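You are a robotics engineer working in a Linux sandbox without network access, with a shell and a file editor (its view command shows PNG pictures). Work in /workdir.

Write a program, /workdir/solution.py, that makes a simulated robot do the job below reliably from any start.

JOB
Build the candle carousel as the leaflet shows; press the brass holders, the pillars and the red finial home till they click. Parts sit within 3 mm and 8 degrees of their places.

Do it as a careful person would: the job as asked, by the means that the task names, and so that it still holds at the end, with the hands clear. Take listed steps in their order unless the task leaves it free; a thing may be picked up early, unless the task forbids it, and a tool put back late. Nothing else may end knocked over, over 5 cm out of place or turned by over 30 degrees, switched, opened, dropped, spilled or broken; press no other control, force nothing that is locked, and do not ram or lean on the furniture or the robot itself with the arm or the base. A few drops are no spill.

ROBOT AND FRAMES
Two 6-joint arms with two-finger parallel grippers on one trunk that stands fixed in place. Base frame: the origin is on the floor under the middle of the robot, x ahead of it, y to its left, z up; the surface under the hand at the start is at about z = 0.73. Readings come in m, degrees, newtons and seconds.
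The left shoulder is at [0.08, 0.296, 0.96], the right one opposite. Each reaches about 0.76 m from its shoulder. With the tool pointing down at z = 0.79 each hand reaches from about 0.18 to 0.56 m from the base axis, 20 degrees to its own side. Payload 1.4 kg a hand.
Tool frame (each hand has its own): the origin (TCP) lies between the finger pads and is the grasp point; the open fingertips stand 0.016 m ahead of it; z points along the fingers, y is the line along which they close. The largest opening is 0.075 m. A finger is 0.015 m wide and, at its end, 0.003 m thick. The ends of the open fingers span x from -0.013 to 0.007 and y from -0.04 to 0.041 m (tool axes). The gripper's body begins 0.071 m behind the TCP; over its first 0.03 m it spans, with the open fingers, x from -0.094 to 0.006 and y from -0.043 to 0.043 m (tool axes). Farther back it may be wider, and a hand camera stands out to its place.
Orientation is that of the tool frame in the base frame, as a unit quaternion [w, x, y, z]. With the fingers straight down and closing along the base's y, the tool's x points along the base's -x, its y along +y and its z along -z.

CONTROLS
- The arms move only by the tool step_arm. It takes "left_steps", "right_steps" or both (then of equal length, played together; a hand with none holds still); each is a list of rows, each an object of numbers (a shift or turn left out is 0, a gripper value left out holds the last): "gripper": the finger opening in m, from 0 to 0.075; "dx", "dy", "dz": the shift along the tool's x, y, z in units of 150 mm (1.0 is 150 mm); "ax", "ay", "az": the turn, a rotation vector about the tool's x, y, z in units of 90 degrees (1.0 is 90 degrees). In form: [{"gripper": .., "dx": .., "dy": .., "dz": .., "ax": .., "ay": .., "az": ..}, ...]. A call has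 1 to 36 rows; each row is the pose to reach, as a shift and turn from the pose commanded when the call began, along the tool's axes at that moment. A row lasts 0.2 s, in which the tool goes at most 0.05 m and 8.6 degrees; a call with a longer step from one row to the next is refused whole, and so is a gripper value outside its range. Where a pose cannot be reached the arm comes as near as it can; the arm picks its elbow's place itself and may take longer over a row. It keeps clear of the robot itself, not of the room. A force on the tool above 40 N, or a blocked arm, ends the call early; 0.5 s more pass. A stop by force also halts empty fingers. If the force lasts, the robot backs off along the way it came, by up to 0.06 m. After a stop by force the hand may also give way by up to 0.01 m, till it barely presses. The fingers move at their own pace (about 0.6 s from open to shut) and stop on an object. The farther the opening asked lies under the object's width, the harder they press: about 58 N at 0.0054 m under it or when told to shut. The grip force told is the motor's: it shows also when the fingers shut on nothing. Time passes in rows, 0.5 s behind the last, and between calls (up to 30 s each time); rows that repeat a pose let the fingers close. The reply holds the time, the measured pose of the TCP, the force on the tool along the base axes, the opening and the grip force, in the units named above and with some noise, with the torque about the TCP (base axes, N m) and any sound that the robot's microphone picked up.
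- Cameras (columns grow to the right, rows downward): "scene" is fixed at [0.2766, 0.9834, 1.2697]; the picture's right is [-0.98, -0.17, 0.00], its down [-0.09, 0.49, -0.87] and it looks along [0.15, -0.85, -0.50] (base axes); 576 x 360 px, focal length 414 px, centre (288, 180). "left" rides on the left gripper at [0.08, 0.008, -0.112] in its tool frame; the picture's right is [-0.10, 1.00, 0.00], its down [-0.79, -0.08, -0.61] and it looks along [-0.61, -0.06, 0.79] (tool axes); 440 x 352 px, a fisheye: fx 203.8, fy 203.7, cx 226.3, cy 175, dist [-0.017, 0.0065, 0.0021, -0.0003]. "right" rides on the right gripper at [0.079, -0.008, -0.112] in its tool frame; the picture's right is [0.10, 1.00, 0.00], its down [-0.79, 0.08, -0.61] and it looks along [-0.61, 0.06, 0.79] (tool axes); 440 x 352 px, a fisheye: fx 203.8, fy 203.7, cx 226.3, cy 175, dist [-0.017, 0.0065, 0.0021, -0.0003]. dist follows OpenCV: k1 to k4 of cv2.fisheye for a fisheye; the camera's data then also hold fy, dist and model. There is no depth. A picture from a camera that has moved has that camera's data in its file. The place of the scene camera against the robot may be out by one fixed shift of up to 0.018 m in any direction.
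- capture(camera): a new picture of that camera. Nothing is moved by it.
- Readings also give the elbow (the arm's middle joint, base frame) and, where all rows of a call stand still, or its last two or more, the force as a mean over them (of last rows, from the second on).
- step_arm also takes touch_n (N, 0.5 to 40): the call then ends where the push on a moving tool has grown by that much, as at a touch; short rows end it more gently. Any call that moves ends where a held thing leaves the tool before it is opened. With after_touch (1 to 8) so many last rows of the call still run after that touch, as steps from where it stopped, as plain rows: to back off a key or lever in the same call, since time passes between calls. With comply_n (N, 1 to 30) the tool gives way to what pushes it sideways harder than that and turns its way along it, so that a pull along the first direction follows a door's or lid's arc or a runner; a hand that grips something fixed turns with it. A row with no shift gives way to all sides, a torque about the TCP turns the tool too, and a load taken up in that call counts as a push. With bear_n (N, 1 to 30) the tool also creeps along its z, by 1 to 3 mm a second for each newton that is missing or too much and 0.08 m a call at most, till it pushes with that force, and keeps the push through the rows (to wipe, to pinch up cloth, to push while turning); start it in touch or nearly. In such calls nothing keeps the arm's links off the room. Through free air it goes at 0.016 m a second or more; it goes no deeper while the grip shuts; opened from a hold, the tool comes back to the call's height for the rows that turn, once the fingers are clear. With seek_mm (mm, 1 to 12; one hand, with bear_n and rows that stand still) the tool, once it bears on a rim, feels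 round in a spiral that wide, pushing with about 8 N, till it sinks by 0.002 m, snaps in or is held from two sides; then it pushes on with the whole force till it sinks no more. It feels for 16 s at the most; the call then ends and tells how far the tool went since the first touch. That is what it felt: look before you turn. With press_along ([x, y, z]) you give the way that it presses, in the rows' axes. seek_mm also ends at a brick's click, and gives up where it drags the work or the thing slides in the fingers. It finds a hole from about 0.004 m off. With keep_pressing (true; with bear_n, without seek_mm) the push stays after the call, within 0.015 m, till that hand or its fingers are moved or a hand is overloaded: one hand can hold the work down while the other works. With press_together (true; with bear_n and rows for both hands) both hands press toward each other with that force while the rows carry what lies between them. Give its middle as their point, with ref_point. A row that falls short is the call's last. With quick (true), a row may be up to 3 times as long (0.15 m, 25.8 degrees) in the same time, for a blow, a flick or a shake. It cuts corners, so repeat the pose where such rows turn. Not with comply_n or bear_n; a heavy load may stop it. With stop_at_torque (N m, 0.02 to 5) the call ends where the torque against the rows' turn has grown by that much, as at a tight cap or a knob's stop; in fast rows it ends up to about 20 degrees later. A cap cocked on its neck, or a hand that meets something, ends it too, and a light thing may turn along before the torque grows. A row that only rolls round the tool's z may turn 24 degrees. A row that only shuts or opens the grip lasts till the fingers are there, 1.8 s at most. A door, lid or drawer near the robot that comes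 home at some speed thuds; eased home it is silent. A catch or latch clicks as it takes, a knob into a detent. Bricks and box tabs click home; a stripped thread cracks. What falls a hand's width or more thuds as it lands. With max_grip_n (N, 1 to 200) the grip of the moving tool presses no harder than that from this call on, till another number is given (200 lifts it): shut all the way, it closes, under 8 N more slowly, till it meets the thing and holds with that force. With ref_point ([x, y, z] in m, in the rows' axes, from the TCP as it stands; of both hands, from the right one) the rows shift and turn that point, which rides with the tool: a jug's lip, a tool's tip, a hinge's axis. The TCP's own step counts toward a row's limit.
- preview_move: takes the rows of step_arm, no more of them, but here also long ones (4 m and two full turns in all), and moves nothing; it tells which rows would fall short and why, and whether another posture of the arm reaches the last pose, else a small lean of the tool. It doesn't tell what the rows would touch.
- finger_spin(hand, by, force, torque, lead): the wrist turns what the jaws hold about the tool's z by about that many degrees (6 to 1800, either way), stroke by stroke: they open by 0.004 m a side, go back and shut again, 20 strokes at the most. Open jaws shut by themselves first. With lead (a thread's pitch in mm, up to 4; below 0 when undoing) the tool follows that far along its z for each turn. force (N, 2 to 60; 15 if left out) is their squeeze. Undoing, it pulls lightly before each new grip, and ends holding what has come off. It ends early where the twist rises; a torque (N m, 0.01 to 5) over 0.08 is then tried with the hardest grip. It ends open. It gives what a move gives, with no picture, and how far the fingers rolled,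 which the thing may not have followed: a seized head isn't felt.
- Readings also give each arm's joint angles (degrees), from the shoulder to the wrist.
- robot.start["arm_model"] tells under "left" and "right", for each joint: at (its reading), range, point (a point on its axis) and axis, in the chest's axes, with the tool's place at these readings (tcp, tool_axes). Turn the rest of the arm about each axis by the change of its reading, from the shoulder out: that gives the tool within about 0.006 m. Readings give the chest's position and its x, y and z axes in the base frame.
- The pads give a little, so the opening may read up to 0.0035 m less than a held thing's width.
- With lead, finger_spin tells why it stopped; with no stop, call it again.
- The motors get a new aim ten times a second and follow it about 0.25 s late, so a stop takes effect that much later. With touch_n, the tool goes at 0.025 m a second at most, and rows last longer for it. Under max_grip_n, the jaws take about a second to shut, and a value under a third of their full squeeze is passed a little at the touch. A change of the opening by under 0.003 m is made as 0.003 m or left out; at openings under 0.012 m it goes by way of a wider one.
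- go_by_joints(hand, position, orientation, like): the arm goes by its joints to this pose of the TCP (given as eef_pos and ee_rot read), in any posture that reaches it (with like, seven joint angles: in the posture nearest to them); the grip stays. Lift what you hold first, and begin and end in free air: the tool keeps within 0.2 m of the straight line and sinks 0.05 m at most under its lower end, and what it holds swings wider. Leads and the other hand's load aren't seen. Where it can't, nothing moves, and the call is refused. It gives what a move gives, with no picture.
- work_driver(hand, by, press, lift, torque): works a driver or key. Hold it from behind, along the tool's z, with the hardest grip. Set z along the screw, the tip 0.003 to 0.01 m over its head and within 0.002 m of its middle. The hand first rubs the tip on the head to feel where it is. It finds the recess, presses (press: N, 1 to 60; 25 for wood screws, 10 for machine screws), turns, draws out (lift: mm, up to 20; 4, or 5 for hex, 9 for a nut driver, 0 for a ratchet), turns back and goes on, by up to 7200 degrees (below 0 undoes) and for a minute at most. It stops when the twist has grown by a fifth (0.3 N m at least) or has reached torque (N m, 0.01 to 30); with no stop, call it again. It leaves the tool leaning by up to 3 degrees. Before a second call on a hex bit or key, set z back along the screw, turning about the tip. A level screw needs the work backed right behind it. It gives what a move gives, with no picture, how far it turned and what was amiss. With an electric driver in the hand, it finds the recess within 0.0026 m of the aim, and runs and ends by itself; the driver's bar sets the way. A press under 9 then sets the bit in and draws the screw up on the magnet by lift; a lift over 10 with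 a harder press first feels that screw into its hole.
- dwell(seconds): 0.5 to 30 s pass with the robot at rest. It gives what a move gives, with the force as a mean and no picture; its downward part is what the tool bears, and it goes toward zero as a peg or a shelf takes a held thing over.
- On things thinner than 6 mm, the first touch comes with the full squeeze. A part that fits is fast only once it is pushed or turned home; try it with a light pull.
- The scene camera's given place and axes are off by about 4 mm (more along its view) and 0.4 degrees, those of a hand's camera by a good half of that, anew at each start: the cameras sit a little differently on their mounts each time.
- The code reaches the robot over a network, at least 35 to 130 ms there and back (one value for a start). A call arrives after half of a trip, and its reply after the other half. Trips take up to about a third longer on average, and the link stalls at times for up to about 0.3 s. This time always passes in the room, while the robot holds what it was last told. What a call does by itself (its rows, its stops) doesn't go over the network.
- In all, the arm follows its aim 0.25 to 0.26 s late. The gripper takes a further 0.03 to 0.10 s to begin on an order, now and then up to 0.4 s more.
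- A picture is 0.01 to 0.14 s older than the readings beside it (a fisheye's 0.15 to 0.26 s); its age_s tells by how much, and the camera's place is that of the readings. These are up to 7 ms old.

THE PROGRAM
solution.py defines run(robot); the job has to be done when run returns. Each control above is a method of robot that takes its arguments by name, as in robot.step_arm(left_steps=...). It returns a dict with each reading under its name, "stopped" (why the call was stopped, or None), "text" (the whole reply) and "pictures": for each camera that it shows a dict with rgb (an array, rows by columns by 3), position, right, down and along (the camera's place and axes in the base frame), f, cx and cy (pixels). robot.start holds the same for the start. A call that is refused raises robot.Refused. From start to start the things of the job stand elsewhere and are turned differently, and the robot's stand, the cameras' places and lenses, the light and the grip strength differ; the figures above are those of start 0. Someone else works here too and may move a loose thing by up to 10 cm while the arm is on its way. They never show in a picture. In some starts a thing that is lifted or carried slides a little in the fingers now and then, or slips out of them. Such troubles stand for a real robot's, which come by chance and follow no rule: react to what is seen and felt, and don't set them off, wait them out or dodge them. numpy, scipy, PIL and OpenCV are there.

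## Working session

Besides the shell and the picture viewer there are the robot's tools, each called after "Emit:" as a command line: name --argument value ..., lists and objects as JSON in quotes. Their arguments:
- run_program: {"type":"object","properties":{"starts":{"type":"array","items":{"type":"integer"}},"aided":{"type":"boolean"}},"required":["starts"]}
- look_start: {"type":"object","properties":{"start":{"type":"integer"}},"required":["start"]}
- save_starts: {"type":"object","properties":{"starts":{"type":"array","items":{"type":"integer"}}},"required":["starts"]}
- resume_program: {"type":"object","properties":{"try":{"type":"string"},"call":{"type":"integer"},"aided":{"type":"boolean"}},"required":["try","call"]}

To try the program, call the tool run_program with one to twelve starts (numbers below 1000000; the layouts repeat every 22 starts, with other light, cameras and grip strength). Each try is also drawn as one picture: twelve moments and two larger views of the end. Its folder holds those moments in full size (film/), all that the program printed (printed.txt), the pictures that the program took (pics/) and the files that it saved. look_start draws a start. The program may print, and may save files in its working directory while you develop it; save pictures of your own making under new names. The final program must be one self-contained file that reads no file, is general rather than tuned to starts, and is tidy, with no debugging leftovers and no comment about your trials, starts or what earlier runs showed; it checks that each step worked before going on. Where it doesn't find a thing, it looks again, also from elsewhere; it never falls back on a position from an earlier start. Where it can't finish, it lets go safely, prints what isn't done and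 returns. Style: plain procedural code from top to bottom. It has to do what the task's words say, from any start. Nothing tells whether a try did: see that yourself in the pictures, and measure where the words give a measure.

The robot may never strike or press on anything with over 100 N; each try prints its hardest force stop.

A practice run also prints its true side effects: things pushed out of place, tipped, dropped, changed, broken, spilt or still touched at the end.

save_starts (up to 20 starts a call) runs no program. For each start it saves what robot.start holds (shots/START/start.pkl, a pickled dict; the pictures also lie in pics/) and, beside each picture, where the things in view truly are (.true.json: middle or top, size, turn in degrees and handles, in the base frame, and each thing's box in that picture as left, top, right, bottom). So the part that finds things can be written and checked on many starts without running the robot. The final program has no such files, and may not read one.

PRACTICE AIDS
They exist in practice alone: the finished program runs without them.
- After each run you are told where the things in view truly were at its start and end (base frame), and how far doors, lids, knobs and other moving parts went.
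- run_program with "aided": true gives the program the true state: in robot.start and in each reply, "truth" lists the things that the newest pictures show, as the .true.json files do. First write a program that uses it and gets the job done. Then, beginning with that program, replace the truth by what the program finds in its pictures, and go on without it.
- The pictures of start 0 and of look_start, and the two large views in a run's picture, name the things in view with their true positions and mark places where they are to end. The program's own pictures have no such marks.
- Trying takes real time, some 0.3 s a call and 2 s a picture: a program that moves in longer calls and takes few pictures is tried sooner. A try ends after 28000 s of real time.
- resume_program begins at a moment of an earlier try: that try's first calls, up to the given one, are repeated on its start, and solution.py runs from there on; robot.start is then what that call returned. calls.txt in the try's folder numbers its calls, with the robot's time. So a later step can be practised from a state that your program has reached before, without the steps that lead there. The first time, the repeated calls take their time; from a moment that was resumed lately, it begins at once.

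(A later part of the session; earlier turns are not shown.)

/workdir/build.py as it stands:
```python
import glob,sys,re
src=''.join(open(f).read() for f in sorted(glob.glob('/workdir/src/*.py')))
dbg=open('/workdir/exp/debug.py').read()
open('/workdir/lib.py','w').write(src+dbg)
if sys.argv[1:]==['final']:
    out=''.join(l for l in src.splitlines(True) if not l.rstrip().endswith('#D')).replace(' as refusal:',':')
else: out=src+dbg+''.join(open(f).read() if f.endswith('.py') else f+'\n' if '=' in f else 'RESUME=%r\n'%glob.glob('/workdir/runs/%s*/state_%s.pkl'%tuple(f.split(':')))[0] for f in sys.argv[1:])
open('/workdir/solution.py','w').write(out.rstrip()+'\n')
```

```bash
cd /workdir && rm -rf tmp/src_032 && cp -r src tmp/src_032 && python build.py exp/full.py && df -h . | tail -1 && du -sh runs && cat exp/full.py
```

```text
/dev/vda        252G   19G   63G  24% /
18G	runs
_run=run
RESUME=None
def run(robot):
    import traceback
    NOW['file']=open('trace.txt','w'); t=time.time(); robot=Counted(robot)
    try:
        if RESUME: load_state(RESUME); NOW['calls']=int(RESUME.split('_')[-1][:-4]); assemble(robot)
        else: _run(robot)
    except Exception: say(traceback.format_exc()); print(traceback.format_exc()[-600:])
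    dump(); print('seated',sum(t['seated'] for t in WORLD.values()),'of 17; robot time %.0f'%NOW['t'],'cpu %.0f'%time.process_time(),'wall %.0f'%(time.time()-t))
```

Emit:
run_program --starts '[110,113,114,115,118,119,121,122,125,126,127,129]'

```text
start 110: the program ran to its end; ended at 2032 s after 1136 calls; force stops 0; side effects: none; picture: runs/032_start110/film.png
truly, at the start (base frame, m): carousel base middle [0.475, 0.17, 0.757], turned -90.0 degrees; small candle middle [0.33, 0.0, 0.774], turned -90.0 degrees; small candle middle [0.33, -0.06, 0.774], turned -90.0 degrees; small candle middle [0.33, -0.12, 0.774], turned -90.0 degrees; small candle middle [0.33, -0.18, 0.774], turned -90.0 degrees; white turntable middle [0.518, -0.278, 0.812], turned 79.0 degrees; wooden fir middle [0.299, -0.228, 0.772], turned -99.0 degrees; wooden fir middle [0.299, 0.035, 0.772], turned -96.0 degrees; wooden fir middle [0.454, -0.022, 0.772], turned -139.0 degrees; red crossbar middle [0.593, -0.07, 0.759], turned -90.0 degrees; fan wheel middle [0.519, 0.483, 0.757], turned 85.0 degrees; turned pillar middle [0.5, 0.005, 0.815], turned -90.0 degrees; turned pillar middle [0.5, -0.06, 0.815], turned -90.0 degrees; brass candle holder middle [0.291, 0.3, 0.756], turned 52.0 degrees; brass candle holder middle [0.273, 0.51, 0.743], turned -113.0 degrees; brass candle holder middle [0.287, 0.247, 0.756], turned -108.0 degrees
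truly, at the end (base frame, m): carousel base middle [0.475, 0.17, 0.757], turned -90.0 degrees; small candle middle [0.536, 0.231, 0.799], turned -51.0 degrees; small candle middle [0.536, 0.109, 0.799], turned -50.0 degrees; small candle middle [0.414, 0.231, 0.799], turned 110.0 degrees; small candle middle [0.413, 0.109, 0.799], turned -57.0 degrees; white turntable middle [0.475, 0.17, 0.841], turned -91.0 degrees; wooden fir middle [0.444, 0.171, 0.804], turned 32.0 degrees; wooden fir middle [0.49, 0.197, 0.804], turned -51.0 degrees; wooden fir middle [0.489, 0.143, 0.804], turned -3.0 degrees; red crossbar middle [0.475, 0.171, 0.883], turned 90.0 degrees; fan wheel middle [0.475, 0.171, 0.909], turned 53.0 degrees; turned pillar middle [0.475, 0.236, 0.821], turned -92.0 degrees; turned pillar middle [0.474, 0.104, 0.821], turned -69.0 degrees; brass candle holder middle [0.536, 0.109, 0.768], turned 119.0 degrees; brass candle holder middle [0.414, 0.231, 0.768], turned -33.0 degrees; brass candle holder middle [0.536, 0.231, 0.768], turned 166.0 degrees
seated 17 of 17; robot time 2032 cpu 308 wall 3625

start 113: the program ran to its end; ended at 1972 s after 1145 calls; force stops 0; side effects: none; picture: runs/032_start113/film.png
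truly, at the start (base frame, m): carousel base middle [0.575, 0.12, 0.757], turned -90.0 degrees; small candle middle [0.43, -0.05, 0.774], turned -90.0 degrees; small candle middle [0.43, -0.11, 0.774], turned -90.0 degrees; small candle middle [0.43, -0.17, 0.774], turned -90.0 degrees; small candle middle [0.43, -0.23, 0.774], turned -90.0 degrees; white turntable middle [0.6, -0.21, 0.837], turned -90.0 degrees; wooden fir middle [0.473, -0.043, 0.772], turned -76.0 degrees; wooden fir middle [0.428, 0.149, 0.772], turned 166.0 degrees; wooden fir middle [0.39, -0.114, 0.772], turned 106.0 degrees; red crossbar middle [0.693, -0.12, 0.759], turned -90.0 degrees; fan wheel middle [0.61, 0.39, 0.757], turned -90.0 degrees; turned pillar middle [0.6, -0.045, 0.815], turned -90.0 degrees; turned pillar middle [0.6, -0.11, 0.815], turned -90.0 degrees; brass candle holder middle [0.481, 0.549, 0.744], turned 49.0 degrees; brass candle holder middle [0.404, 0.212, 0.756], turned 123.0 degrees; brass candle holder middle [0.392, 0.264, 0.756], turned 165.0 degrees
truly, at the end (base frame, m): carousel base middle [0.574, 0.12, 0.757], turned -89.0 degrees; small candle middle [0.634, 0.182, 0.799], turned -79.0 degrees; small candle middle [0.636, 0.059, 0.799], turned 0.0 degrees; small candle middle [0.512, 0.18, 0.799], turned -7.0 degrees; small candle middle [0.514, 0.058, 0.799], turned -139.0 degrees; white turntable middle [0.575, 0.12, 0.841], turned 37.0 degrees; wooden fir middle [0.593, 0.096, 0.804], turned -78.0 degrees; wooden fir middle [0.545, 0.116, 0.805], turned 165.0 degrees; red crossbar middle [0.575, 0.12, 0.883], turned -89.0 degrees; fan wheel middle [0.576, 0.119, 0.909], turned -122.0 degrees; turned pillar middle [0.573, 0.186, 0.821],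 turned -99.0 degrees; turned pillar middle [0.575, 0.054, 0.821], turned -100.0 degrees; brass candle holder middle [0.512, 0.18, 0.768], turned -155.0 degrees; brass candle holder middle [0.634, 0.182, 0.768], turned -176.0 degrees; brass candle holder middle [0.636, 0.06, 0.768], turned 89.0 degrees; brass candle holder middle [0.514, 0.058, 0.768], turned -22.0 degrees
seated 17 of 17; robot time 1972 cpu 301 wall 3597

start 114: the program ran to its end; ended at 1602 s after 837 calls; force stops 0; side effects: carousel fir2 on the floor; picture: runs/032_start114/film.png
truly, at the start (base frame, m): carousel base middle [0.425, 0.17, 0.757], turned -90.0 degrees; small candle middle [0.28, 0.0, 0.774], turned -90.0 degrees; small candle middle [0.28, -0.06, 0.774], turned -90.0 degrees; small candle middle [0.28, -0.12, 0.774], turned -90.0 degrees; small candle middle [0.28, -0.18, 0.774], turned -90.0 degrees; white turntable middle [0.475, -0.289, 0.812], turned 79.0 degrees; wooden fir middle [0.243, 0.118, 0.772], turned -27.0 degrees; wooden fir middle [0.328, -0.109, 0.772], turned 75.0 degrees; wooden fir middle [0.348, 0.06, 0.754], turned 177.0 degrees; red crossbar middle [0.543, -0.07, 0.759], turned -90.0 degrees; fan wheel middle [0.472, 0.424, 0.757], turned -179.0 degrees; turned pillar middle [0.45, 0.005, 0.815], turned -90.0 degrees; turned pillar middle [0.45, -0.06, 0.815], turned -90.0 degrees; brass candle holder middle [0.223, 0.382, 0.743], turned -143.0 degrees; brass candle holder middle [0.34, 0.606, 0.744], turned 158.0 degrees; brass candle holder middle [0.249, 0.543, 0.756], turned 130.0 degrees
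truly, at the end (base frame, m): carousel base middle [0.425, 0.171, 0.757], turned -90.0 degrees; small candle middle [0.28, 0.0, 0.774], turned -90.0 degrees; small candle middle [0.28, -0.06, 0.774], turned -90.0 degrees; small candle middle [0.28, -0.12, 0.774], turned -90.0 degrees; small candle middle [0.28, -0.18, 0.774], turned -90.0 degrees; white turntable middle [0.427, 0.17, 0.841], turned 32.0 degrees; wooden fir middle [0.443, 0.144, 0.803], turned -24.0 degrees; wooden fir middle [0.441, 0.198, 0.804], turned 167.0 degrees; red crossbar middle [0.543, -0.07, 0.759], turned -90.0 degrees; fan wheel middle [0.536, 0.523, 0.757], turned -168.0 degrees; turned pillar middle [0.425, 0.237, 0.821], turned -103.0 degrees; turned pillar middle [0.424, 0.105, 0.821], turned -80.0 degrees; brass candle holder middle [0.364, 0.232, 0.768], turned 114.0 degrees; brass candle holder middle [0.363, 0.11, 0.768], turned 164.0 degrees; brass candle holder middle [0.486, 0.231, 0.768], turned 42.0 degrees; brass candle holder middle [0.486, 0.109, 0.768], turned -116.0 degrees
Stuck at the fir step. Not in place: fan, crossbar, fir 0, candle 0, candle 1, candle 2, candle 3, finial
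seated 9 of 17; robot time 1602 cpu 230 wall 2691

start 115: the program ran to its end; ended at 1819 s after 989 calls; force stops 0; side effects: none; picture: runs/032_start115/film.png
truly, at the start (base frame, m): carousel base middle [0.575, 0.02, 0.757], turned -90.0 degrees; small candle middle [0.43, -0.15, 0.774], turned -90.0 degrees; small candle middle [0.43, -0.21, 0.774], turned -90.0 degrees; small candle middle [0.43, -0.27, 0.774], turned -90.0 degrees; small candle middle [0.43, -0.33, 0.774], turned -90.0 degrees; white turntable middle [0.6, -0.31, 0.837], turned -90.0 degrees; wooden fir middle [0.555, -0.193, 0.755], turned -90.0 degrees; wooden fir middle [0.423, -0.038, 0.772], turned -32.0 degrees; wooden fir middle [0.386, -0.293, 0.772], turned 151.0 degrees; red crossbar middle [0.693, -0.22, 0.759], turned -90.0 degrees; fan wheel middle [0.604, 0.345, 0.757], turned -174.0 degrees; turned pillar middle [0.6, -0.145, 0.815], turned -90.0 degrees; turned pillar middle [0.6, -0.21, 0.815], turned -90.0 degrees; brass candle holder middle [0.406, 0.231, 0.756], turned 107.0 degrees; brass candle holder middle [0.468, 0.256, 0.755], turned 72.0 degrees; brass candle holder middle [0.395, 0.303, 0.756], turned 2.0 degrees
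truly, at the end (base frame, m): carousel base middle [0.574, 0.02, 0.757], turned -90.0 degrees; small candle middle [0.636, -0.042, 0.799], turned 13.0 degrees; small candle middle [0.634, 0.081, 0.799], turned -110.0 degrees; small candle middle [0.512, 0.08, 0.8], turned -112.0 degrees; small candle middle [0.513, -0.042, 0.799], turned -72.0 degrees; white turntable middle [0.574, 0.02, 0.841], turned 147.0 degrees; wooden fir middle [0.544, 0.022, 0.804], turned 7.0 degrees; wooden fir middle [0.591, 0.046, 0.804], turned -152.0 degrees; wooden fir middle [0.588, -0.008, 0.804], turned -134.0 degrees; red crossbar middle [0.575, 0.02, 0.883], turned -90.0 degrees; fan wheel middle [0.574, 0.02, 0.909], turned 166.0 degrees; turned pillar middle [0.574, 0.086, 0.821], turned -82.0 degrees; turned pillar middle [0.575, -0.046, 0.821], turned -68.0 degrees; brass candle holder middle [0.514, -0.042, 0.768], turned 82.0 degrees; brass candle holder middle [0.513, 0.08, 0.769], turned 86.0 degrees; brass candle holder middle [0.635, 0.081, 0.768], turned 34.0 degrees
seated 17 of 17; robot time 1819 cpu 270 wall 3163

start 118: the program ran to its end; ended at 1850 s after 1040 calls; force stops 0; side effects: none; picture: runs/032_start118/film.png
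truly, at the start (base frame, m): carousel base middle [0.575, 0.07, 0.757], turned -90.0 degrees; small candle middle [0.43, -0.1, 0.774], turned -90.0 degrees; small candle middle [0.43, -0.16, 0.774], turned -90.0 degrees; small candle middle [0.43, -0.22, 0.774], turned -90.0 degrees; small candle middle [0.43, -0.28, 0.774], turned -90.0 degrees; white turntable middle [0.6, -0.26, 0.837], turned -90.0 degrees; wooden fir middle [0.47, -0.247, 0.772], turned 75.0 degrees; wooden fir middle [0.476, -0.086, 0.772], turned -75.0 degrees; wooden fir middle [0.406, -0.038, 0.772], turned -53.0 degrees; red crossbar middle [0.693, -0.17, 0.759], turned -90.0 degrees; fan wheel middle [0.598, 0.397, 0.757], turned 3.0 degrees; turned pillar middle [0.6, -0.095, 0.815], turned -90.0 degrees; turned pillar middle [0.6, -0.16, 0.815], turned -90.0 degrees; brass candle holder middle [0.411, 0.404, 0.755], turned -1.0 degrees; brass candle holder middle [0.52, 0.233, 0.756], turned 129.0 degrees; brass candle holder middle [0.573, 0.265, 0.756], turned -2.0 degrees
truly, at the end (base frame, m): carousel base middle [0.575, 0.07, 0.757], turned -90.0 degrees; small candle middle [0.636, 0.131, 0.798], turned -144.0 degrees; small candle middle [0.636, 0.009, 0.799], turned 9.0 degrees; small candle middle [0.514, 0.131, 0.799], turned -120.0 degrees; small candle middle [0.514, 0.009, 0.799], turned -150.0 degrees; white turntable middle [0.575, 0.07, 0.841], turned 151.0 degrees; wooden fir middle [0.545, 0.069, 0.804], turned 128.0 degrees; wooden fir middle [0.592, 0.043, 0.804], turned 49.0 degrees; wooden fir middle [0.59, 0.097, 0.804], turned -170.0 degrees; red crossbar middle [0.576, 0.071, 0.883], turned -90.0 degrees; fan wheel middle [0.576, 0.07, 0.909], turned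 -37.0 degrees; turned pillar middle [0.575, 0.136, 0.821], turned -16.0 degrees; turned pillar middle [0.575, 0.004, 0.821], turned -70.0 degrees; brass candle holder middle [0.514, 0.009, 0.768], turned 68.0 degrees; brass candle holder middle [0.514, 0.131, 0.768], turned 119.0 degrees; brass candle holder middle [0.636, 0.131, 0.767], turned -48.0 degrees
seated 17 of 17; robot time 1850 cpu 268 wall 3362

start 119: the program ran to its end; ended at 2173 s after 1158 calls; force stops 0; side effects: none; picture: runs/032_start119/film.png
truly, at the start (base frame, m): carousel base middle [0.475, 0.17, 0.757], turned -90.0 degrees; small candle middle [0.33, 0.0, 0.774], turned -90.0 degrees; small candle middle [0.33, -0.06, 0.774], turned -90.0 degrees; small candle middle [0.33, -0.12, 0.774], turned -90.0 degrees; small candle middle [0.33, -0.18, 0.774], turned -90.0 degrees; white turntable middle [0.571, -0.229, 0.835], turned 164.0 degrees; wooden fir middle [0.294, -0.129, 0.772], turned -95.0 degrees; wooden fir middle [0.413, -0.197, 0.772], turned 98.0 degrees; wooden fir middle [0.338, 0.084, 0.772], turned -178.0 degrees; red crossbar middle [0.593, -0.07, 0.759], turned -90.0 degrees; fan wheel middle [0.51, 0.44, 0.757], turned -90.0 degrees; turned pillar middle [0.5, 0.005, 0.815], turned -90.0 degrees; turned pillar middle [0.5, -0.06, 0.815], turned -90.0 degrees; brass candle holder middle [0.371, 0.511, 0.756], turned 114.0 degrees; brass candle holder middle [0.257, 0.186, 0.744], turned 75.0 degrees; brass candle holder middle [0.289, 0.357, 0.756], turned -29.0 degrees
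truly, at the end (base frame, m): carousel base middle [0.475, 0.17, 0.757], turned -90.0 degrees; small candle middle [0.414, 0.109, 0.799], turned -73.0 degrees; small candle middle [0.413, 0.231, 0.799], turned -50.0 degrees; white turntable middle [0.476, 0.169, 0.841], turned 25.0 degrees; wooden fir middle [0.445, 0.172, 0.805], turned -25.0 degrees; red crossbar middle [0.476, 0.17, 0.883], turned -90.0 degrees; fan wheel middle [0.476, 0.17, 0.909], turned -131.0 degrees; turned pillar middle [0.475, 0.104, 0.821], turned -99.0 degrees; turned pillar middle [0.475, 0.236, 0.821], turned -18.0 degrees; brass candle holder middle [0.414, 0.109, 0.768], turned -6.0 degrees; brass candle holder middle [0.414, 0.231, 0.768], turned -133.0 degrees; brass candle holder middle [0.536, 0.23, 0.768], turned -137.0 degrees; red finial middle [0.477, 0.169, 0.94], turned -125.0 degrees; carousel board middle [0.455, 0.17, 0.75], turned -90.0 degrees
seated 17 of 17; robot time 2173 cpu 356 wall 3866

start 121: the program ran to its end; ended at 1515 s after 831 calls; force stops 49, the hardest at 64 N; side effects: carousel fir1 on the floor; picture: runs/032_start121/film.png
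truly, at the start (base frame, m): carousel base middle [0.425, 0.17, 0.757], turned -90.0 degrees; small candle middle [0.28, 0.0, 0.774], turned -90.0 degrees; small candle middle [0.28, -0.06, 0.774], turned -90.0 degrees; small candle middle [0.28, -0.12, 0.774], turned -90.0 degrees; small candle middle [0.28, -0.18, 0.774], turned -90.0 degrees; white turntable middle [0.509, -0.238, 0.823], turned 176.0 degrees; wooden fir middle [0.279, 0.269, 0.772], turned 95.0 degrees; wooden fir middle [0.241, 0.106, 0.772], turned 92.0 degrees; wooden fir middle [0.382, -0.059, 0.772], turned 155.0 degrees; red crossbar middle [0.543, -0.07, 0.759], turned -90.0 degrees; fan wheel middle [0.46, 0.44, 0.757], turned -90.0 degrees; turned pillar middle [0.45, 0.005, 0.815], turned -90.0 degrees; turned pillar middle [0.45, -0.06, 0.815], turned -90.0 degrees; brass candle holder middle [0.326, 0.523, 0.756], turned -42.0 degrees; brass candle holder middle [0.265, 0.582, 0.743], turned 1.0 degrees; brass candle holder middle [0.241, 0.518, 0.756], turned 58.0 degrees
truly, at the end (base frame, m): carousel base middle [0.471, 0.156, 0.755], turned -87.0 degrees; small candle middle [0.335, -0.021, 0.773], turned -96.0 degrees; small candle middle [0.339, -0.082, 0.772], turned -89.0 degrees; small candle middle [0.343, -0.141, 0.772], turned -87.0 degrees; small candle middle [0.347, -0.201, 0.772], turned -87.0 degrees; white turntable middle [0.511, -0.267, 0.797], turned 152.0 degrees; wooden fir middle [0.329, 0.261, 0.753], turned 13.0 degrees; wooden fir middle [0.457, 0.422, 0.012], turned -59.0 degrees; wooden fir middle [0.434, -0.079, 0.769], turned 158.0 degrees; red crossbar middle [0.602, -0.08, 0.756], turned -87.0 degrees; fan wheel middle [0.487, 0.438, 0.757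], turned -91.0 degrees; turned pillar middle [0.474, 0.09, 0.819], turned -100.0 degrees; turned pillar middle [0.468, 0.221, 0.82], turned -90.0 degrees; brass candle holder middle [0.529, 0.219, 0.766], turned -137.0 degrees; brass candle holder middle [0.407, 0.214, 0.767], turned -61.0 degrees; brass candle holder middle [0.534, 0.098, 0.766], turned 172.0 degrees
Stuck at the turntable step. Not in place: fan, turntable, crossbar, fir 0, fir 1, fir 2, candle 0, candle 1, candle 2, candle 3, finial
seated 6 of 17; robot time 1514 cpu 341 wall 3317

start 122: the program ran to its end; ended at 2182 s after 1178 calls; force stops 0; side effects: none; picture: runs/032_start122/film.png
truly, at the start (base frame, m): carousel base middle [0.525, 0.17, 0.757], turned -90.0 degrees; small candle middle [0.38, 0.0, 0.774], turned -90.0 degrees; small candle middle [0.38, -0.06, 0.774], turned -90.0 degrees; small candle middle [0.38, -0.12, 0.774], turned -90.0 degrees; small candle middle [0.38, -0.18, 0.774], turned -90.0 degrees; white turntable middle [0.554, -0.286, 0.812], turned 123.0 degrees; wooden fir middle [0.384, 0.119, 0.772], turned 9.0 degrees; wooden fir middle [0.54, -0.109, 0.772], turned -4.0 degrees; wooden fir middle [0.458, -0.15, 0.772], turned 3.0 degrees; red crossbar middle [0.643, -0.07, 0.759], turned -90.0 degrees; fan wheel middle [0.56, 0.44, 0.757], turned -90.0 degrees; turned pillar middle [0.55, 0.005, 0.815], turned -90.0 degrees; turned pillar middle [0.55, -0.06, 0.815], turned -90.0 degrees; brass candle holder middle [0.453, 0.568, 0.756], turned 108.0 degrees; brass candle holder middle [0.323, 0.503, 0.743], turned -85.0 degrees; brass candle holder middle [0.418, 0.404, 0.755], turned 56.0 degrees
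truly, at the end (base frame, m): carousel base middle [0.525, 0.169, 0.757], turned -89.0 degrees; small candle middle [0.585, 0.231, 0.798], turned -47.0 degrees; small candle middle [0.464, 0.108, 0.8], turned -122.0 degrees; small candle middle [0.463, 0.23, 0.799], turned -70.0 degrees; white turntable middle [0.525, 0.169, 0.841], turned 22.0 degrees; wooden fir middle [0.495, 0.173, 0.805], turned 74.0 degrees; red crossbar middle [0.525, 0.17, 0.883], turned -90.0 degrees; fan wheel middle [0.527, 0.169, 0.909], turned -136.0 degrees; turned pillar middle [0.525, 0.103, 0.821], turned -80.0 degrees; turned pillar middle [0.524, 0.235, 0.821], turned -19.0 degrees; brass candle holder middle [0.585, 0.231, 0.767], turned 67.0 degrees; brass candle holder middle [0.463, 0.23, 0.768], turned -49.0 degrees; brass candle holder middle [0.464, 0.108, 0.769], turned 29.0 degrees; red finial middle [0.526, 0.169, 0.94], turned -126.0 degrees; carousel board middle [0.505, 0.17, 0.75], turned -90.0 degrees
seated 17 of 17; robot time 2182 cpu 329 wall 3915

start 125: the program ran to its end; ended at 1905 s after 1049 calls; force stops 0; side effects: none; picture: runs/032_start125/film.png
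truly, at the start (base frame, m): carousel base middle [0.525, 0.12, 0.757], turned -90.0 degrees; small candle middle [0.38, -0.05, 0.774], turned -90.0 degrees; small candle middle [0.38, -0.11, 0.774], turned -90.0 degrees; small candle middle [0.38, -0.17, 0.774], turned -90.0 degrees; small candle middle [0.38, -0.23, 0.774], turned -90.0 degrees; white turntable middle [0.565, -0.288, 0.823], turned 77.0 degrees; wooden fir middle [0.5, -0.112, 0.772], turned -14.0 degrees; wooden fir middle [0.347, -0.016, 0.772], turned -175.0 degrees; wooden fir middle [0.513, -0.068, 0.772], turned -76.0 degrees; red crossbar middle [0.643, -0.12, 0.759], turned -90.0 degrees; fan wheel middle [0.555, 0.432, 0.757], turned 111.0 degrees; turned pillar middle [0.55, -0.045, 0.815], turned -90.0 degrees; turned pillar middle [0.55, -0.11, 0.815], turned -90.0 degrees; brass candle holder middle [0.36, 0.235, 0.756], turned 173.0 degrees; brass candle holder middle [0.341, 0.519, 0.756], turned 52.0 degrees; brass candle holder middle [0.323, 0.299, 0.743], turned 138.0 degrees
truly, at the end (base frame, m): carousel base middle [0.525, 0.12, 0.757], turned -90.0 degrees; small candle middle [0.586, 0.181, 0.799], turned -52.0 degrees; small candle middle [0.463, 0.058, 0.799], turned -134.0 degrees; small candle middle [0.464, 0.181, 0.798], turned -81.0 degrees; small candle middle [0.585, 0.058, 0.799], turned -91.0 degrees; white turntable middle [0.526, 0.12, 0.841], turned -91.0 degrees; wooden fir middle [0.494, 0.121, 0.805], turned 46.0 degrees; wooden fir middle [0.54, 0.092, 0.804], turned 24.0 degrees; red crossbar middle [0.525, 0.12, 0.883], turned -90.0 degrees; fan wheel middle [0.526, 0.122, 0.909], turned 92.0 degrees; turned pillar middle [0.525, 0.186, 0.821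], turned -40.0 degrees; turned pillar middle [0.524, 0.054, 0.821], turned -66.0 degrees; brass candle holder middle [0.585, 0.058, 0.768], turned 55.0 degrees; brass candle holder middle [0.463, 0.059, 0.768], turned -168.0 degrees; brass candle holder middle [0.464, 0.181, 0.767], turned -110.0 degrees; red finial middle [0.527, 0.122, 0.94], turned -125.0 degrees
seated 17 of 17; robot time 1905 cpu 287 wall 3328

start 126: the program ran to its end; ended at 2281 s after 1197 calls; force stops 0; side effects: none; picture: runs/032_start126/film.png
truly, at the start (base frame, m): carousel base middle [0.475, 0.17, 0.757], turned -90.0 degrees; small candle middle [0.33, 0.0, 0.774], turned -90.0 degrees; small candle middle [0.33, -0.06, 0.774], turned -90.0 degrees; small candle middle [0.33, -0.12, 0.774], turned -90.0 degrees; small candle middle [0.33, -0.18, 0.774], turned -90.0 degrees; white turntable middle [0.5, -0.16, 0.837], turned -90.0 degrees; wooden fir middle [0.293, -0.066, 0.772], turned -79.0 degrees; wooden fir middle [0.431, -0.059, 0.772], turned 127.0 degrees; wooden fir middle [0.286, -0.179, 0.772], turned -66.0 degrees; red crossbar middle [0.593, -0.07, 0.759], turned -90.0 degrees; fan wheel middle [0.51, 0.44, 0.757], turned -90.0 degrees; turned pillar middle [0.5, 0.005, 0.815], turned -90.0 degrees; turned pillar middle [0.5, -0.06, 0.815], turned -90.0 degrees; brass candle holder middle [0.408, 0.595, 0.744], turned 50.0 degrees; brass candle holder middle [0.272, 0.372, 0.743], turned -138.0 degrees; brass candle holder middle [0.337, 0.561, 0.756], turned 140.0 degrees
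truly, at the end (base frame, m): carousel base middle [0.473, 0.171, 0.757], turned -91.0 degrees; small candle middle [0.535, 0.231, 0.798], turned -53.0 degrees; small candle middle [0.533, 0.109, 0.799], turned -41.0 degrees; small candle middle [0.414, 0.233, 0.799], turned 102.0 degrees; small candle middle [0.411, 0.111, 0.799], turned 28.0 degrees; white turntable middle [0.474, 0.172, 0.841], turned 142.0 degrees; wooden fir middle [0.492, 0.197, 0.804], turned 6.0 degrees; wooden fir middle [0.443, 0.176, 0.804], turned -70.0 degrees; wooden fir middle [0.485, 0.142, 0.804], turned 122.0 degrees; red crossbar middle [0.474, 0.171, 0.883], turned -91.0 degrees; fan wheel middle [0.473, 0.172, 0.909], turned -125.0 degrees; turned pillar middle [0.475, 0.237, 0.821], turned -84.0 degrees; turned pillar middle [0.472, 0.105, 0.821], turned -61.0 degrees; brass candle holder middle [0.411, 0.111, 0.768], turned 135.0 degrees; brass candle holder middle [0.533, 0.109, 0.768], turned 36.0 degrees; brass candle holder middle [0.535, 0.231, 0.767], turned 136.0 degrees
seated 17 of 17; robot time 2281 cpu 381 wall 3833

start 127: the program ran to its end; ended at 1993 s after 1088 calls; force stops 0; side effects: none; picture: runs/032_start127/film.png
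truly, at the start (base frame, m): carousel base middle [0.525, 0.12, 0.757], turned -90.0 degrees; small candle middle [0.38, -0.05, 0.774], turned -90.0 degrees; small candle middle [0.38, -0.11, 0.774], turned -90.0 degrees; small candle middle [0.38, -0.17, 0.774], turned -90.0 degrees; small candle middle [0.38, -0.23, 0.774], turned -90.0 degrees; white turntable middle [0.605, -0.341, 0.812], turned 142.0 degrees; wooden fir middle [0.502, -0.078, 0.772], turned 131.0 degrees; wooden fir middle [0.44, -0.267, 0.772], turned 42.0 degrees; wooden fir middle [0.375, -0.275, 0.772], turned -15.0 degrees; red crossbar middle [0.643, -0.12, 0.759], turned -90.0 degrees; fan wheel middle [0.574, 0.465, 0.757], turned 64.0 degrees; turned pillar middle [0.55, -0.045, 0.815], turned -90.0 degrees; turned pillar middle [0.55, -0.11, 0.815], turned -90.0 degrees; brass candle holder middle [0.362, 0.451, 0.755], turned -46.0 degrees; brass candle holder middle [0.352, 0.519, 0.756], turned 127.0 degrees; brass candle holder middle [0.365, 0.19, 0.756], turned -44.0 degrees
truly, at the end (base frame, m): carousel base middle [0.525, 0.121, 0.757], turned -90.0 degrees; small candle middle [0.586, 0.182, 0.798], turned -51.0 degrees; small candle middle [0.463, 0.06, 0.799], turned -119.0 degrees; small candle middle [0.585, 0.059, 0.798], turned 13.0 degrees; white turntable middle [0.525, 0.122, 0.841], turned -86.0 degrees; wooden fir middle [0.495, 0.119, 0.805], turned 7.0 degrees; fan wheel middle [0.527, 0.122, 0.909], turned 94.0 degrees; turned pillar middle [0.525, 0.187, 0.821], turned -39.0 degrees; turned pillar middle [0.524, 0.055, 0.821], turned -69.0 degrees; brass candle holder middle [0.463, 0.06, 0.768], turned -161.0 degrees; brass candle holder middle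 [0.586, 0.182, 0.767], turned 81.0 degrees; red finial middle [0.527, 0.122, 0.94], turned -151.0 degrees; carousel board middle [0.505, 0.12, 0.75], turned -90.0 degrees
seated 17 of 17; robot time 1993 cpu 290 wall 3575

start 129: the program ran to its end; ended at 2229 s after 1202 calls; force stops 0; side effects: none; picture: runs/032_start129/film.png
truly, at the start (base frame, m): carousel base middle [0.575, 0.02, 0.757], turned -90.0 degrees; small candle middle [0.43, -0.15, 0.774], turned -90.0 degrees; small candle middle [0.43, -0.21, 0.774], turned -90.0 degrees; small candle middle [0.43, -0.27, 0.774], turned -90.0 degrees; small candle middle [0.43, -0.33, 0.774], turned -90.0 degrees; white turntable middle [0.668, -0.385, 0.823], turned -84.0 degrees; wooden fir middle [0.413, 0.012, 0.772], turned -118.0 degrees; wooden fir middle [0.389, -0.063, 0.772], turned -71.0 degrees; wooden fir middle [0.477, -0.179, 0.772], turned 58.0 degrees; red crossbar middle [0.693, -0.22, 0.759], turned -90.0 degrees; fan wheel middle [0.61, 0.29, 0.757], turned -90.0 degrees; turned pillar middle [0.6, -0.145, 0.815], turned -90.0 degrees; turned pillar middle [0.6, -0.21, 0.815], turned -90.0 degrees; brass candle holder middle [0.36, 0.346, 0.744], turned -99.0 degrees; brass candle holder middle [0.409, 0.294, 0.755], turned 167.0 degrees; brass candle holder middle [0.353, 0.19, 0.744], turned -101.0 degrees
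truly, at the end (base frame, m): carousel base middle [0.575, 0.02, 0.757], turned -90.0 degrees; small candle middle [0.636, 0.081, 0.799], turned -89.0 degrees; small candle middle [0.636, -0.042, 0.799], turned 20.0 degrees; small candle middle [0.514, -0.041, 0.799], turned -81.0 degrees; small candle middle [0.514, 0.081, 0.799], turned 14.0 degrees; white turntable middle [0.575, 0.02, 0.841], turned 28.0 degrees; wooden fir middle [0.591, 0.046, 0.804], turned 127.0 degrees; wooden fir middle [0.589, -0.007, 0.804], turned 123.0 degrees; wooden fir middle [0.545, 0.02, 0.805], turned 82.0 degrees; red crossbar middle [0.576, 0.02, 0.883], turned -90.0 degrees; fan wheel middle [0.577, 0.02, 0.909], turned -97.0 degrees; turned pillar middle [0.575, 0.086, 0.821], turned -32.0 degrees; turned pillar middle [0.575, -0.046, 0.821], turned -71.0 degrees; brass candle holder middle [0.514, 0.081, 0.768], turned -161.0 degrees; brass candle holder middle [0.514, -0.041, 0.768], turned 18.0 degrees; brass candle holder middle [0.636, -0.041, 0.768], turned 127.0 degrees
seated 17 of 17; robot time 2229 cpu 379 wall 3672
```

```bash
cd /workdir && cat tmp/tv.sh && grep -n -E 'LOST|MISSED|!!|heard|== ' runs/032_start121/trace.txt | cut -c1-200 | head -120
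```

```text
#!/bin/bash
# tv.sh RUN START_PATTERN [END_PATTERN] [width]
f=$(ls -d /workdir/runs/$1* | head -1)/trace.txt
awk -v a="$2" -v b="${3:-ZZZZ}" '$0~b{if(f)exit} $0~a{f=1} f' $f | awk '/hardest press/{match($0,/so far: [0-9]+/); k=substr($0,RSTART,RLENGTH); if(k==last && $0!~/heard|force|block|left the/) next; last=k} {print}' | grep -v "== call\|audit\|look .* fit" | tr -s ' ' | cut -c1-${4:-125}
14:  42/4 == call 30 holder
43: 183/25    !! left None ['heard: snap'] F [ 0.4  1.7 19.6]
46: 189/27 == call 109 holder
64: 261/36    !! left None ['heard: snap'] F [-0.1  0.7 18. ]
69: 266/38 == call 152 holder
102: 410/61    !! left None ['heard: snap'] F [-2.1 -0.4 27.4]
105: 415/63 == call 238 holder
123: 515/74    !! left None ['heard: snap'] F [-1.  -0.1 18.9]
126: 521/76 == call 292 pillar
140: 589/85    !! left None ['heard: snap'] F [-5.5  2.7 14.5]
144: 595/87 == call 334 pillar
160: 665/96    !! left None ['heard: snap'] F [-2.5 -0.1 14.9]
164: 671/98 == call 376 turntable
168: 683/99 LOST turntable [  85. -409.  -12.] t0 h75
171: 697/101 == call 390 turntable
179: 738/104    !! right stopped in row 13 (right hand): the force on the tool passed its limit at 43 N (the readings are from after the stop); the commanded pose is now the measured one ['stopped in 
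181: 744/104    !! right stopped in row 13 (right hand): the force on the tool passed its limit at 51 N (the readings are from after the stop); the commanded pose is now the measured one ['stopped in 
183: 749/104    !! right stopped in row 10 (right hand): the force on the tool passed its limit at 46 N (the readings are from after the stop); the commanded pose is now the measured one ['stopped in 
185: 754/104    !! right stopped in row 12 (right hand): the force on the tool passed its limit at 46 N (the readings are from after the stop); the commanded pose is now the measured one ['stopped in 
187: 760/104    !! right stopped in row 14 (right hand): the held thing left the tool; the commanded pose is now the measured one ['stopped in row 14 (right hand): the held thing left the tool; the co
188: 764/104 LOST turntable [  29. -325.   69.] t22 h2
192: 772/106 == call 431 turntable
201: 814/109    !! right stopped in row 3 (right hand): the force on the tool passed its limit at 45 N (the readings are from after the stop); the commanded pose is now the measured one ['stopped in r
205: 828/109    !! right stopped in row 17 (right hand): the force on the tool passed its limit at 44 N (the readings are from after the stop); the commanded pose is now the measured one ['stopped in 
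207: 833/109    !! right stopped in row 11 (right hand): the force on the tool passed its limit at 47 N (the readings are from after the stop); the commanded pose is now the measured one ['stopped in 
209: 838/109    !! right stopped in row 8 (right hand): the force on the tool passed its limit at 54 N (the readings are from after the stop); the commanded pose is now the measured one ['stopped in r
210: 843/109    !! right stopped in row 11 (right hand): the force on the tool passed its limit at 42 N (the readings are from after the stop); the commanded pose is now the measured one ['stopped in 
211: 844/109 LOST turntable [  25. -406.  -13.] t22 h-25
215: 853/111 == call 472 turntable
220: 864/112 LOST turntable [  74. -429.  -24.] t1 h-1
224: 877/114 == call 484 turntable
246: 939/121 LOST turntable [  72. -416.  -12.] t26 h-62
250: 954/123 == call 521 turntable
259: 994/126    !! right stopped in row 3 (right hand): the force on the tool passed its limit at 44 N (the readings are from after the stop); the commanded pose is now the measured one ['stopped in r
261:1002/126    !! right stopped in row 11 (right hand): the force on the tool passed its limit at 52 N (the readings are from after the stop); the commanded pose is now the measured one ['stopped in 
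263:1010/126    !! right stopped in row 10 (right hand): the force on the tool passed its limit at 52 N (the readings are from after the stop); the commanded pose is now the measured one ['stopped in 
265:1019/126    !! right stopped in row 13 (right hand): the force on the tool passed its limit at 48 N (the readings are from after the stop); the commanded pose is now the measured one ['stopped in 
267:1026/126    !! right stopped in row 10 (right hand): the force on the tool passed its limit at 45 N (the readings are from after the stop); the commanded pose is now the measured one ['stopped in 
268:1032/126    !! right stopped in row 12 (right hand): the force on the tool passed its limit at 44 N (the readings are from after the stop); the commanded pose is now the measured one ['stopped in 
269:1040/126    !! right stopped in row 14 (right hand): the force on the tool passed its limit at 45 N (the readings are from after the stop); the commanded pose is now the measured one ['stopped in 
270:1045/126    !! right stopped in row 10 (right hand): the force on the tool passed its limit at 44 N (the readings are from after the stop); the commanded pose is now the measured one ['stopped in 
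271:1049/126    !! right stopped in row 10 (right hand): the force on the tool passed its limit at 47 N (the readings are from after the stop); the commanded pose is now the measured one ['stopped in 
272:1053/126    !! right stopped in row 7 (right hand): the force on the tool passed its limit at 45 N (the readings are from after the stop); the commanded pose is now the measured one ['stopped in r
273:1058/126    !! right stopped in row 8 (right hand): the force on the tool passed its limit at 47 N (the readings are from after the stop); the commanded pose is now the measured one ['stopped in r
274:1062/126    !! right stopped in row 10 (right hand): the force on the tool passed its limit at 46 N (the readings are from after the stop); the commanded pose is now the measured one ['stopped in 
275:1066/126    !! right stopped in row 9 (right hand): the force on the tool passed its limit at 49 N (the readings are from after the stop); the commanded pose is now the measured one ['stopped in r
276:1071/126    !! right stopped in row 8 (right hand): the force on the tool passed its limit at 49 N (the readings are from after the stop); the commanded pose is now the measured one ['stopped in r
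277:1075/126    !! right stopped in row 8 (right hand): the force on the tool passed its limit at 49 N (the readings are from after the stop); the commanded pose is now the measured one ['stopped in r
278:1079/126    !! right stopped in row 9 (right hand): the force on the tool passed its limit at 48 N (the readings are from after the stop); the commanded pose is now the measured one ['stopped in r
279:1086/126 LOST turntable [  27. -412.   -9.] t17 h-21
283:1094/128 == call 608 turntable
288:1104/129 LOST turntable [  73. -434.  -24.] t1 h-11
292:1117/131 == call 620 turntable
297:1126/132 LOST turntable [  79. -433.  -35.] t2 h-3
301:1139/134 == call 632 turntable
312:1180/137    !! right stopped in row 10 (right hand): the force on the tool passed its limit at 48 N (the readings are from after the stop); the commanded pose is now the measured one ['stopped in 
314:1187/137    !! right stopped in row 10 (right hand): the force on the tool passed its limit at 49 N (the readings are from after the stop); the commanded pose is now the measured one ['stopped in 
316:1193/137    !! right stopped in row 12 (right hand): the force on the tool passed its limit at 43 N (the readings are from after the stop); the commanded pose is now the measured one ['stopped in 
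318:1201/137    !! right stopped in row 11 (right hand): the force on the tool passed its limit at 47 N (the readings are from after the stop); the commanded pose is now the measured one ['stopped in 
320:1207/137    !! right stopped in row 14 (right hand): the force on the tool passed its limit at 44 N (the readings are from after the stop); the commanded pose is now the measured one ['stopped in 
321:1215/137    !! right stopped in row 18 (right hand): the force on the tool passed its limit at 40 N (the readings are from after the stop); the commanded pose is now the measured one ['stopped in 
322:1220/137    !! right stopped in row 11 (right hand): the held thing left the tool; the commanded pose is now the measured one ['stopped in row 11 (right hand): the held thing left the tool; the co
323:1224/137 LOST turntable [ 101. -312.  110.] t31 h-86
327:1233/139 == call 681 turntable
338:1276/142    !! right stopped in row 16 (right hand): the force on the tool passed its limit at 45 N (the readings are from after the stop); the commanded pose is now the measured one ['stopped in 
340:1283/142    !! right stopped in row 14 (right hand): the force on the tool passed its limit at 44 N (the readings are from after the stop); the commanded pose is now the measured one ['stopped in 
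342:1288/142    !! right stopped in row 12 (right hand): the force on the tool passed its limit at 42 N (the readings are from after the stop); the commanded pose is now the measured one ['stopped in 
344:1293/142    !! right stopped in row 11 (right hand): the force on the tool passed its limit at 52 N (the readings are from after the stop); the commanded pose is now the measured one ['stopped in 
346:1299/142    !! right stopped in row 14 (right hand): the held thing left the tool; the commanded pose is now the measured one ['stopped in row 14 (right hand): the held thing left the tool; the co
347:1302/142 LOST turntable [   9. -338.   75.] t30 h-3
351:1310/144 == call 724 turntable
362:1351/147    !! right stopped in row 13 (right hand): the force on the tool passed its limit at 50 N (the readings are from after the stop); the commanded pose is now the measured one ['stopped in 
364:1358/147    !! right stopped in row 13 (right hand): the force on the tool passed its limit at 45 N (the readings are from after the stop); the commanded pose is now the measured one ['stopped in 
366:1365/147    !! right stopped in row 14 (right hand): the force on the tool passed its limit at 44 N (the readings are from after the stop); the commanded pose is now the measured one ['stopped in 
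368:1370/147    !! right stopped in row 11 (right hand): the force on the tool passed its limit at 45 N (the readings are from after the stop); the commanded pose is now the measured one ['stopped in 
370:1374/147    !! right stopped in row 8 (right hand): the force on the tool passed its limit at 64 N (the readings are from after the stop); the commanded pose is now the measured one ['stopped in r
371:1381/147    !! right stopped in row 18 (right hand): the force on the tool passed its limit at 46 N (the readings are from after the stop); the commanded pose is now the measured one ['stopped in 
372:1383/147 LOST turntable [   1. -457.   22.] t36 h16
376:1391/149 == call 768 turntable
381:1402/150 LOST turntable [  72. -434.  -27.] t2 h-17
385:1414/152 == call 780 turntable
396:1457/155    !! right stopped in row 14 (right hand): the force on the tool passed its limit at 47 N (the readings are from after the stop); the commanded pose is now the measured one ['stopped in 
400:1466/155    !! right stopped in row 11 (right hand): the force on the tool passed its limit at 47 N (the readings are from after the stop); the commanded pose is now the measured one ['stopped in 
402:1475/155    !! right stopped in row 13 (right hand): the force on the tool passed its limit at 43 N (the readings are from after the stop); the commanded pose is now the measured one ['stopped in 
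404:1479/155    !! right stopped in row 8 (right hand): the force on the tool passed its limit at 48 N (the readings are from after the stop); the commanded pose is now the measured one ['stopped in r
405:1485/155    !! right stopped in row 13 (right hand): the force on the tool passed its limit at 46 N (the readings are from after the stop); the commanded pose is now the measured one ['stopped in 
406:1492/155    !! right stopped in row 11 (right hand): the force on the tool passed its limit at 46 N (the readings are from after the stop); the commanded pose is now the measured one ['stopped in 
407:1497/155    !! right stopped in row 13 (right hand): the force on the tool passed its limit at 45 N (the readings are from after the stop); the commanded pose is now the measured one ['stopped in 
408:1499/155 LOST turntable [  -5. -449.   -5.] t29 h12
```

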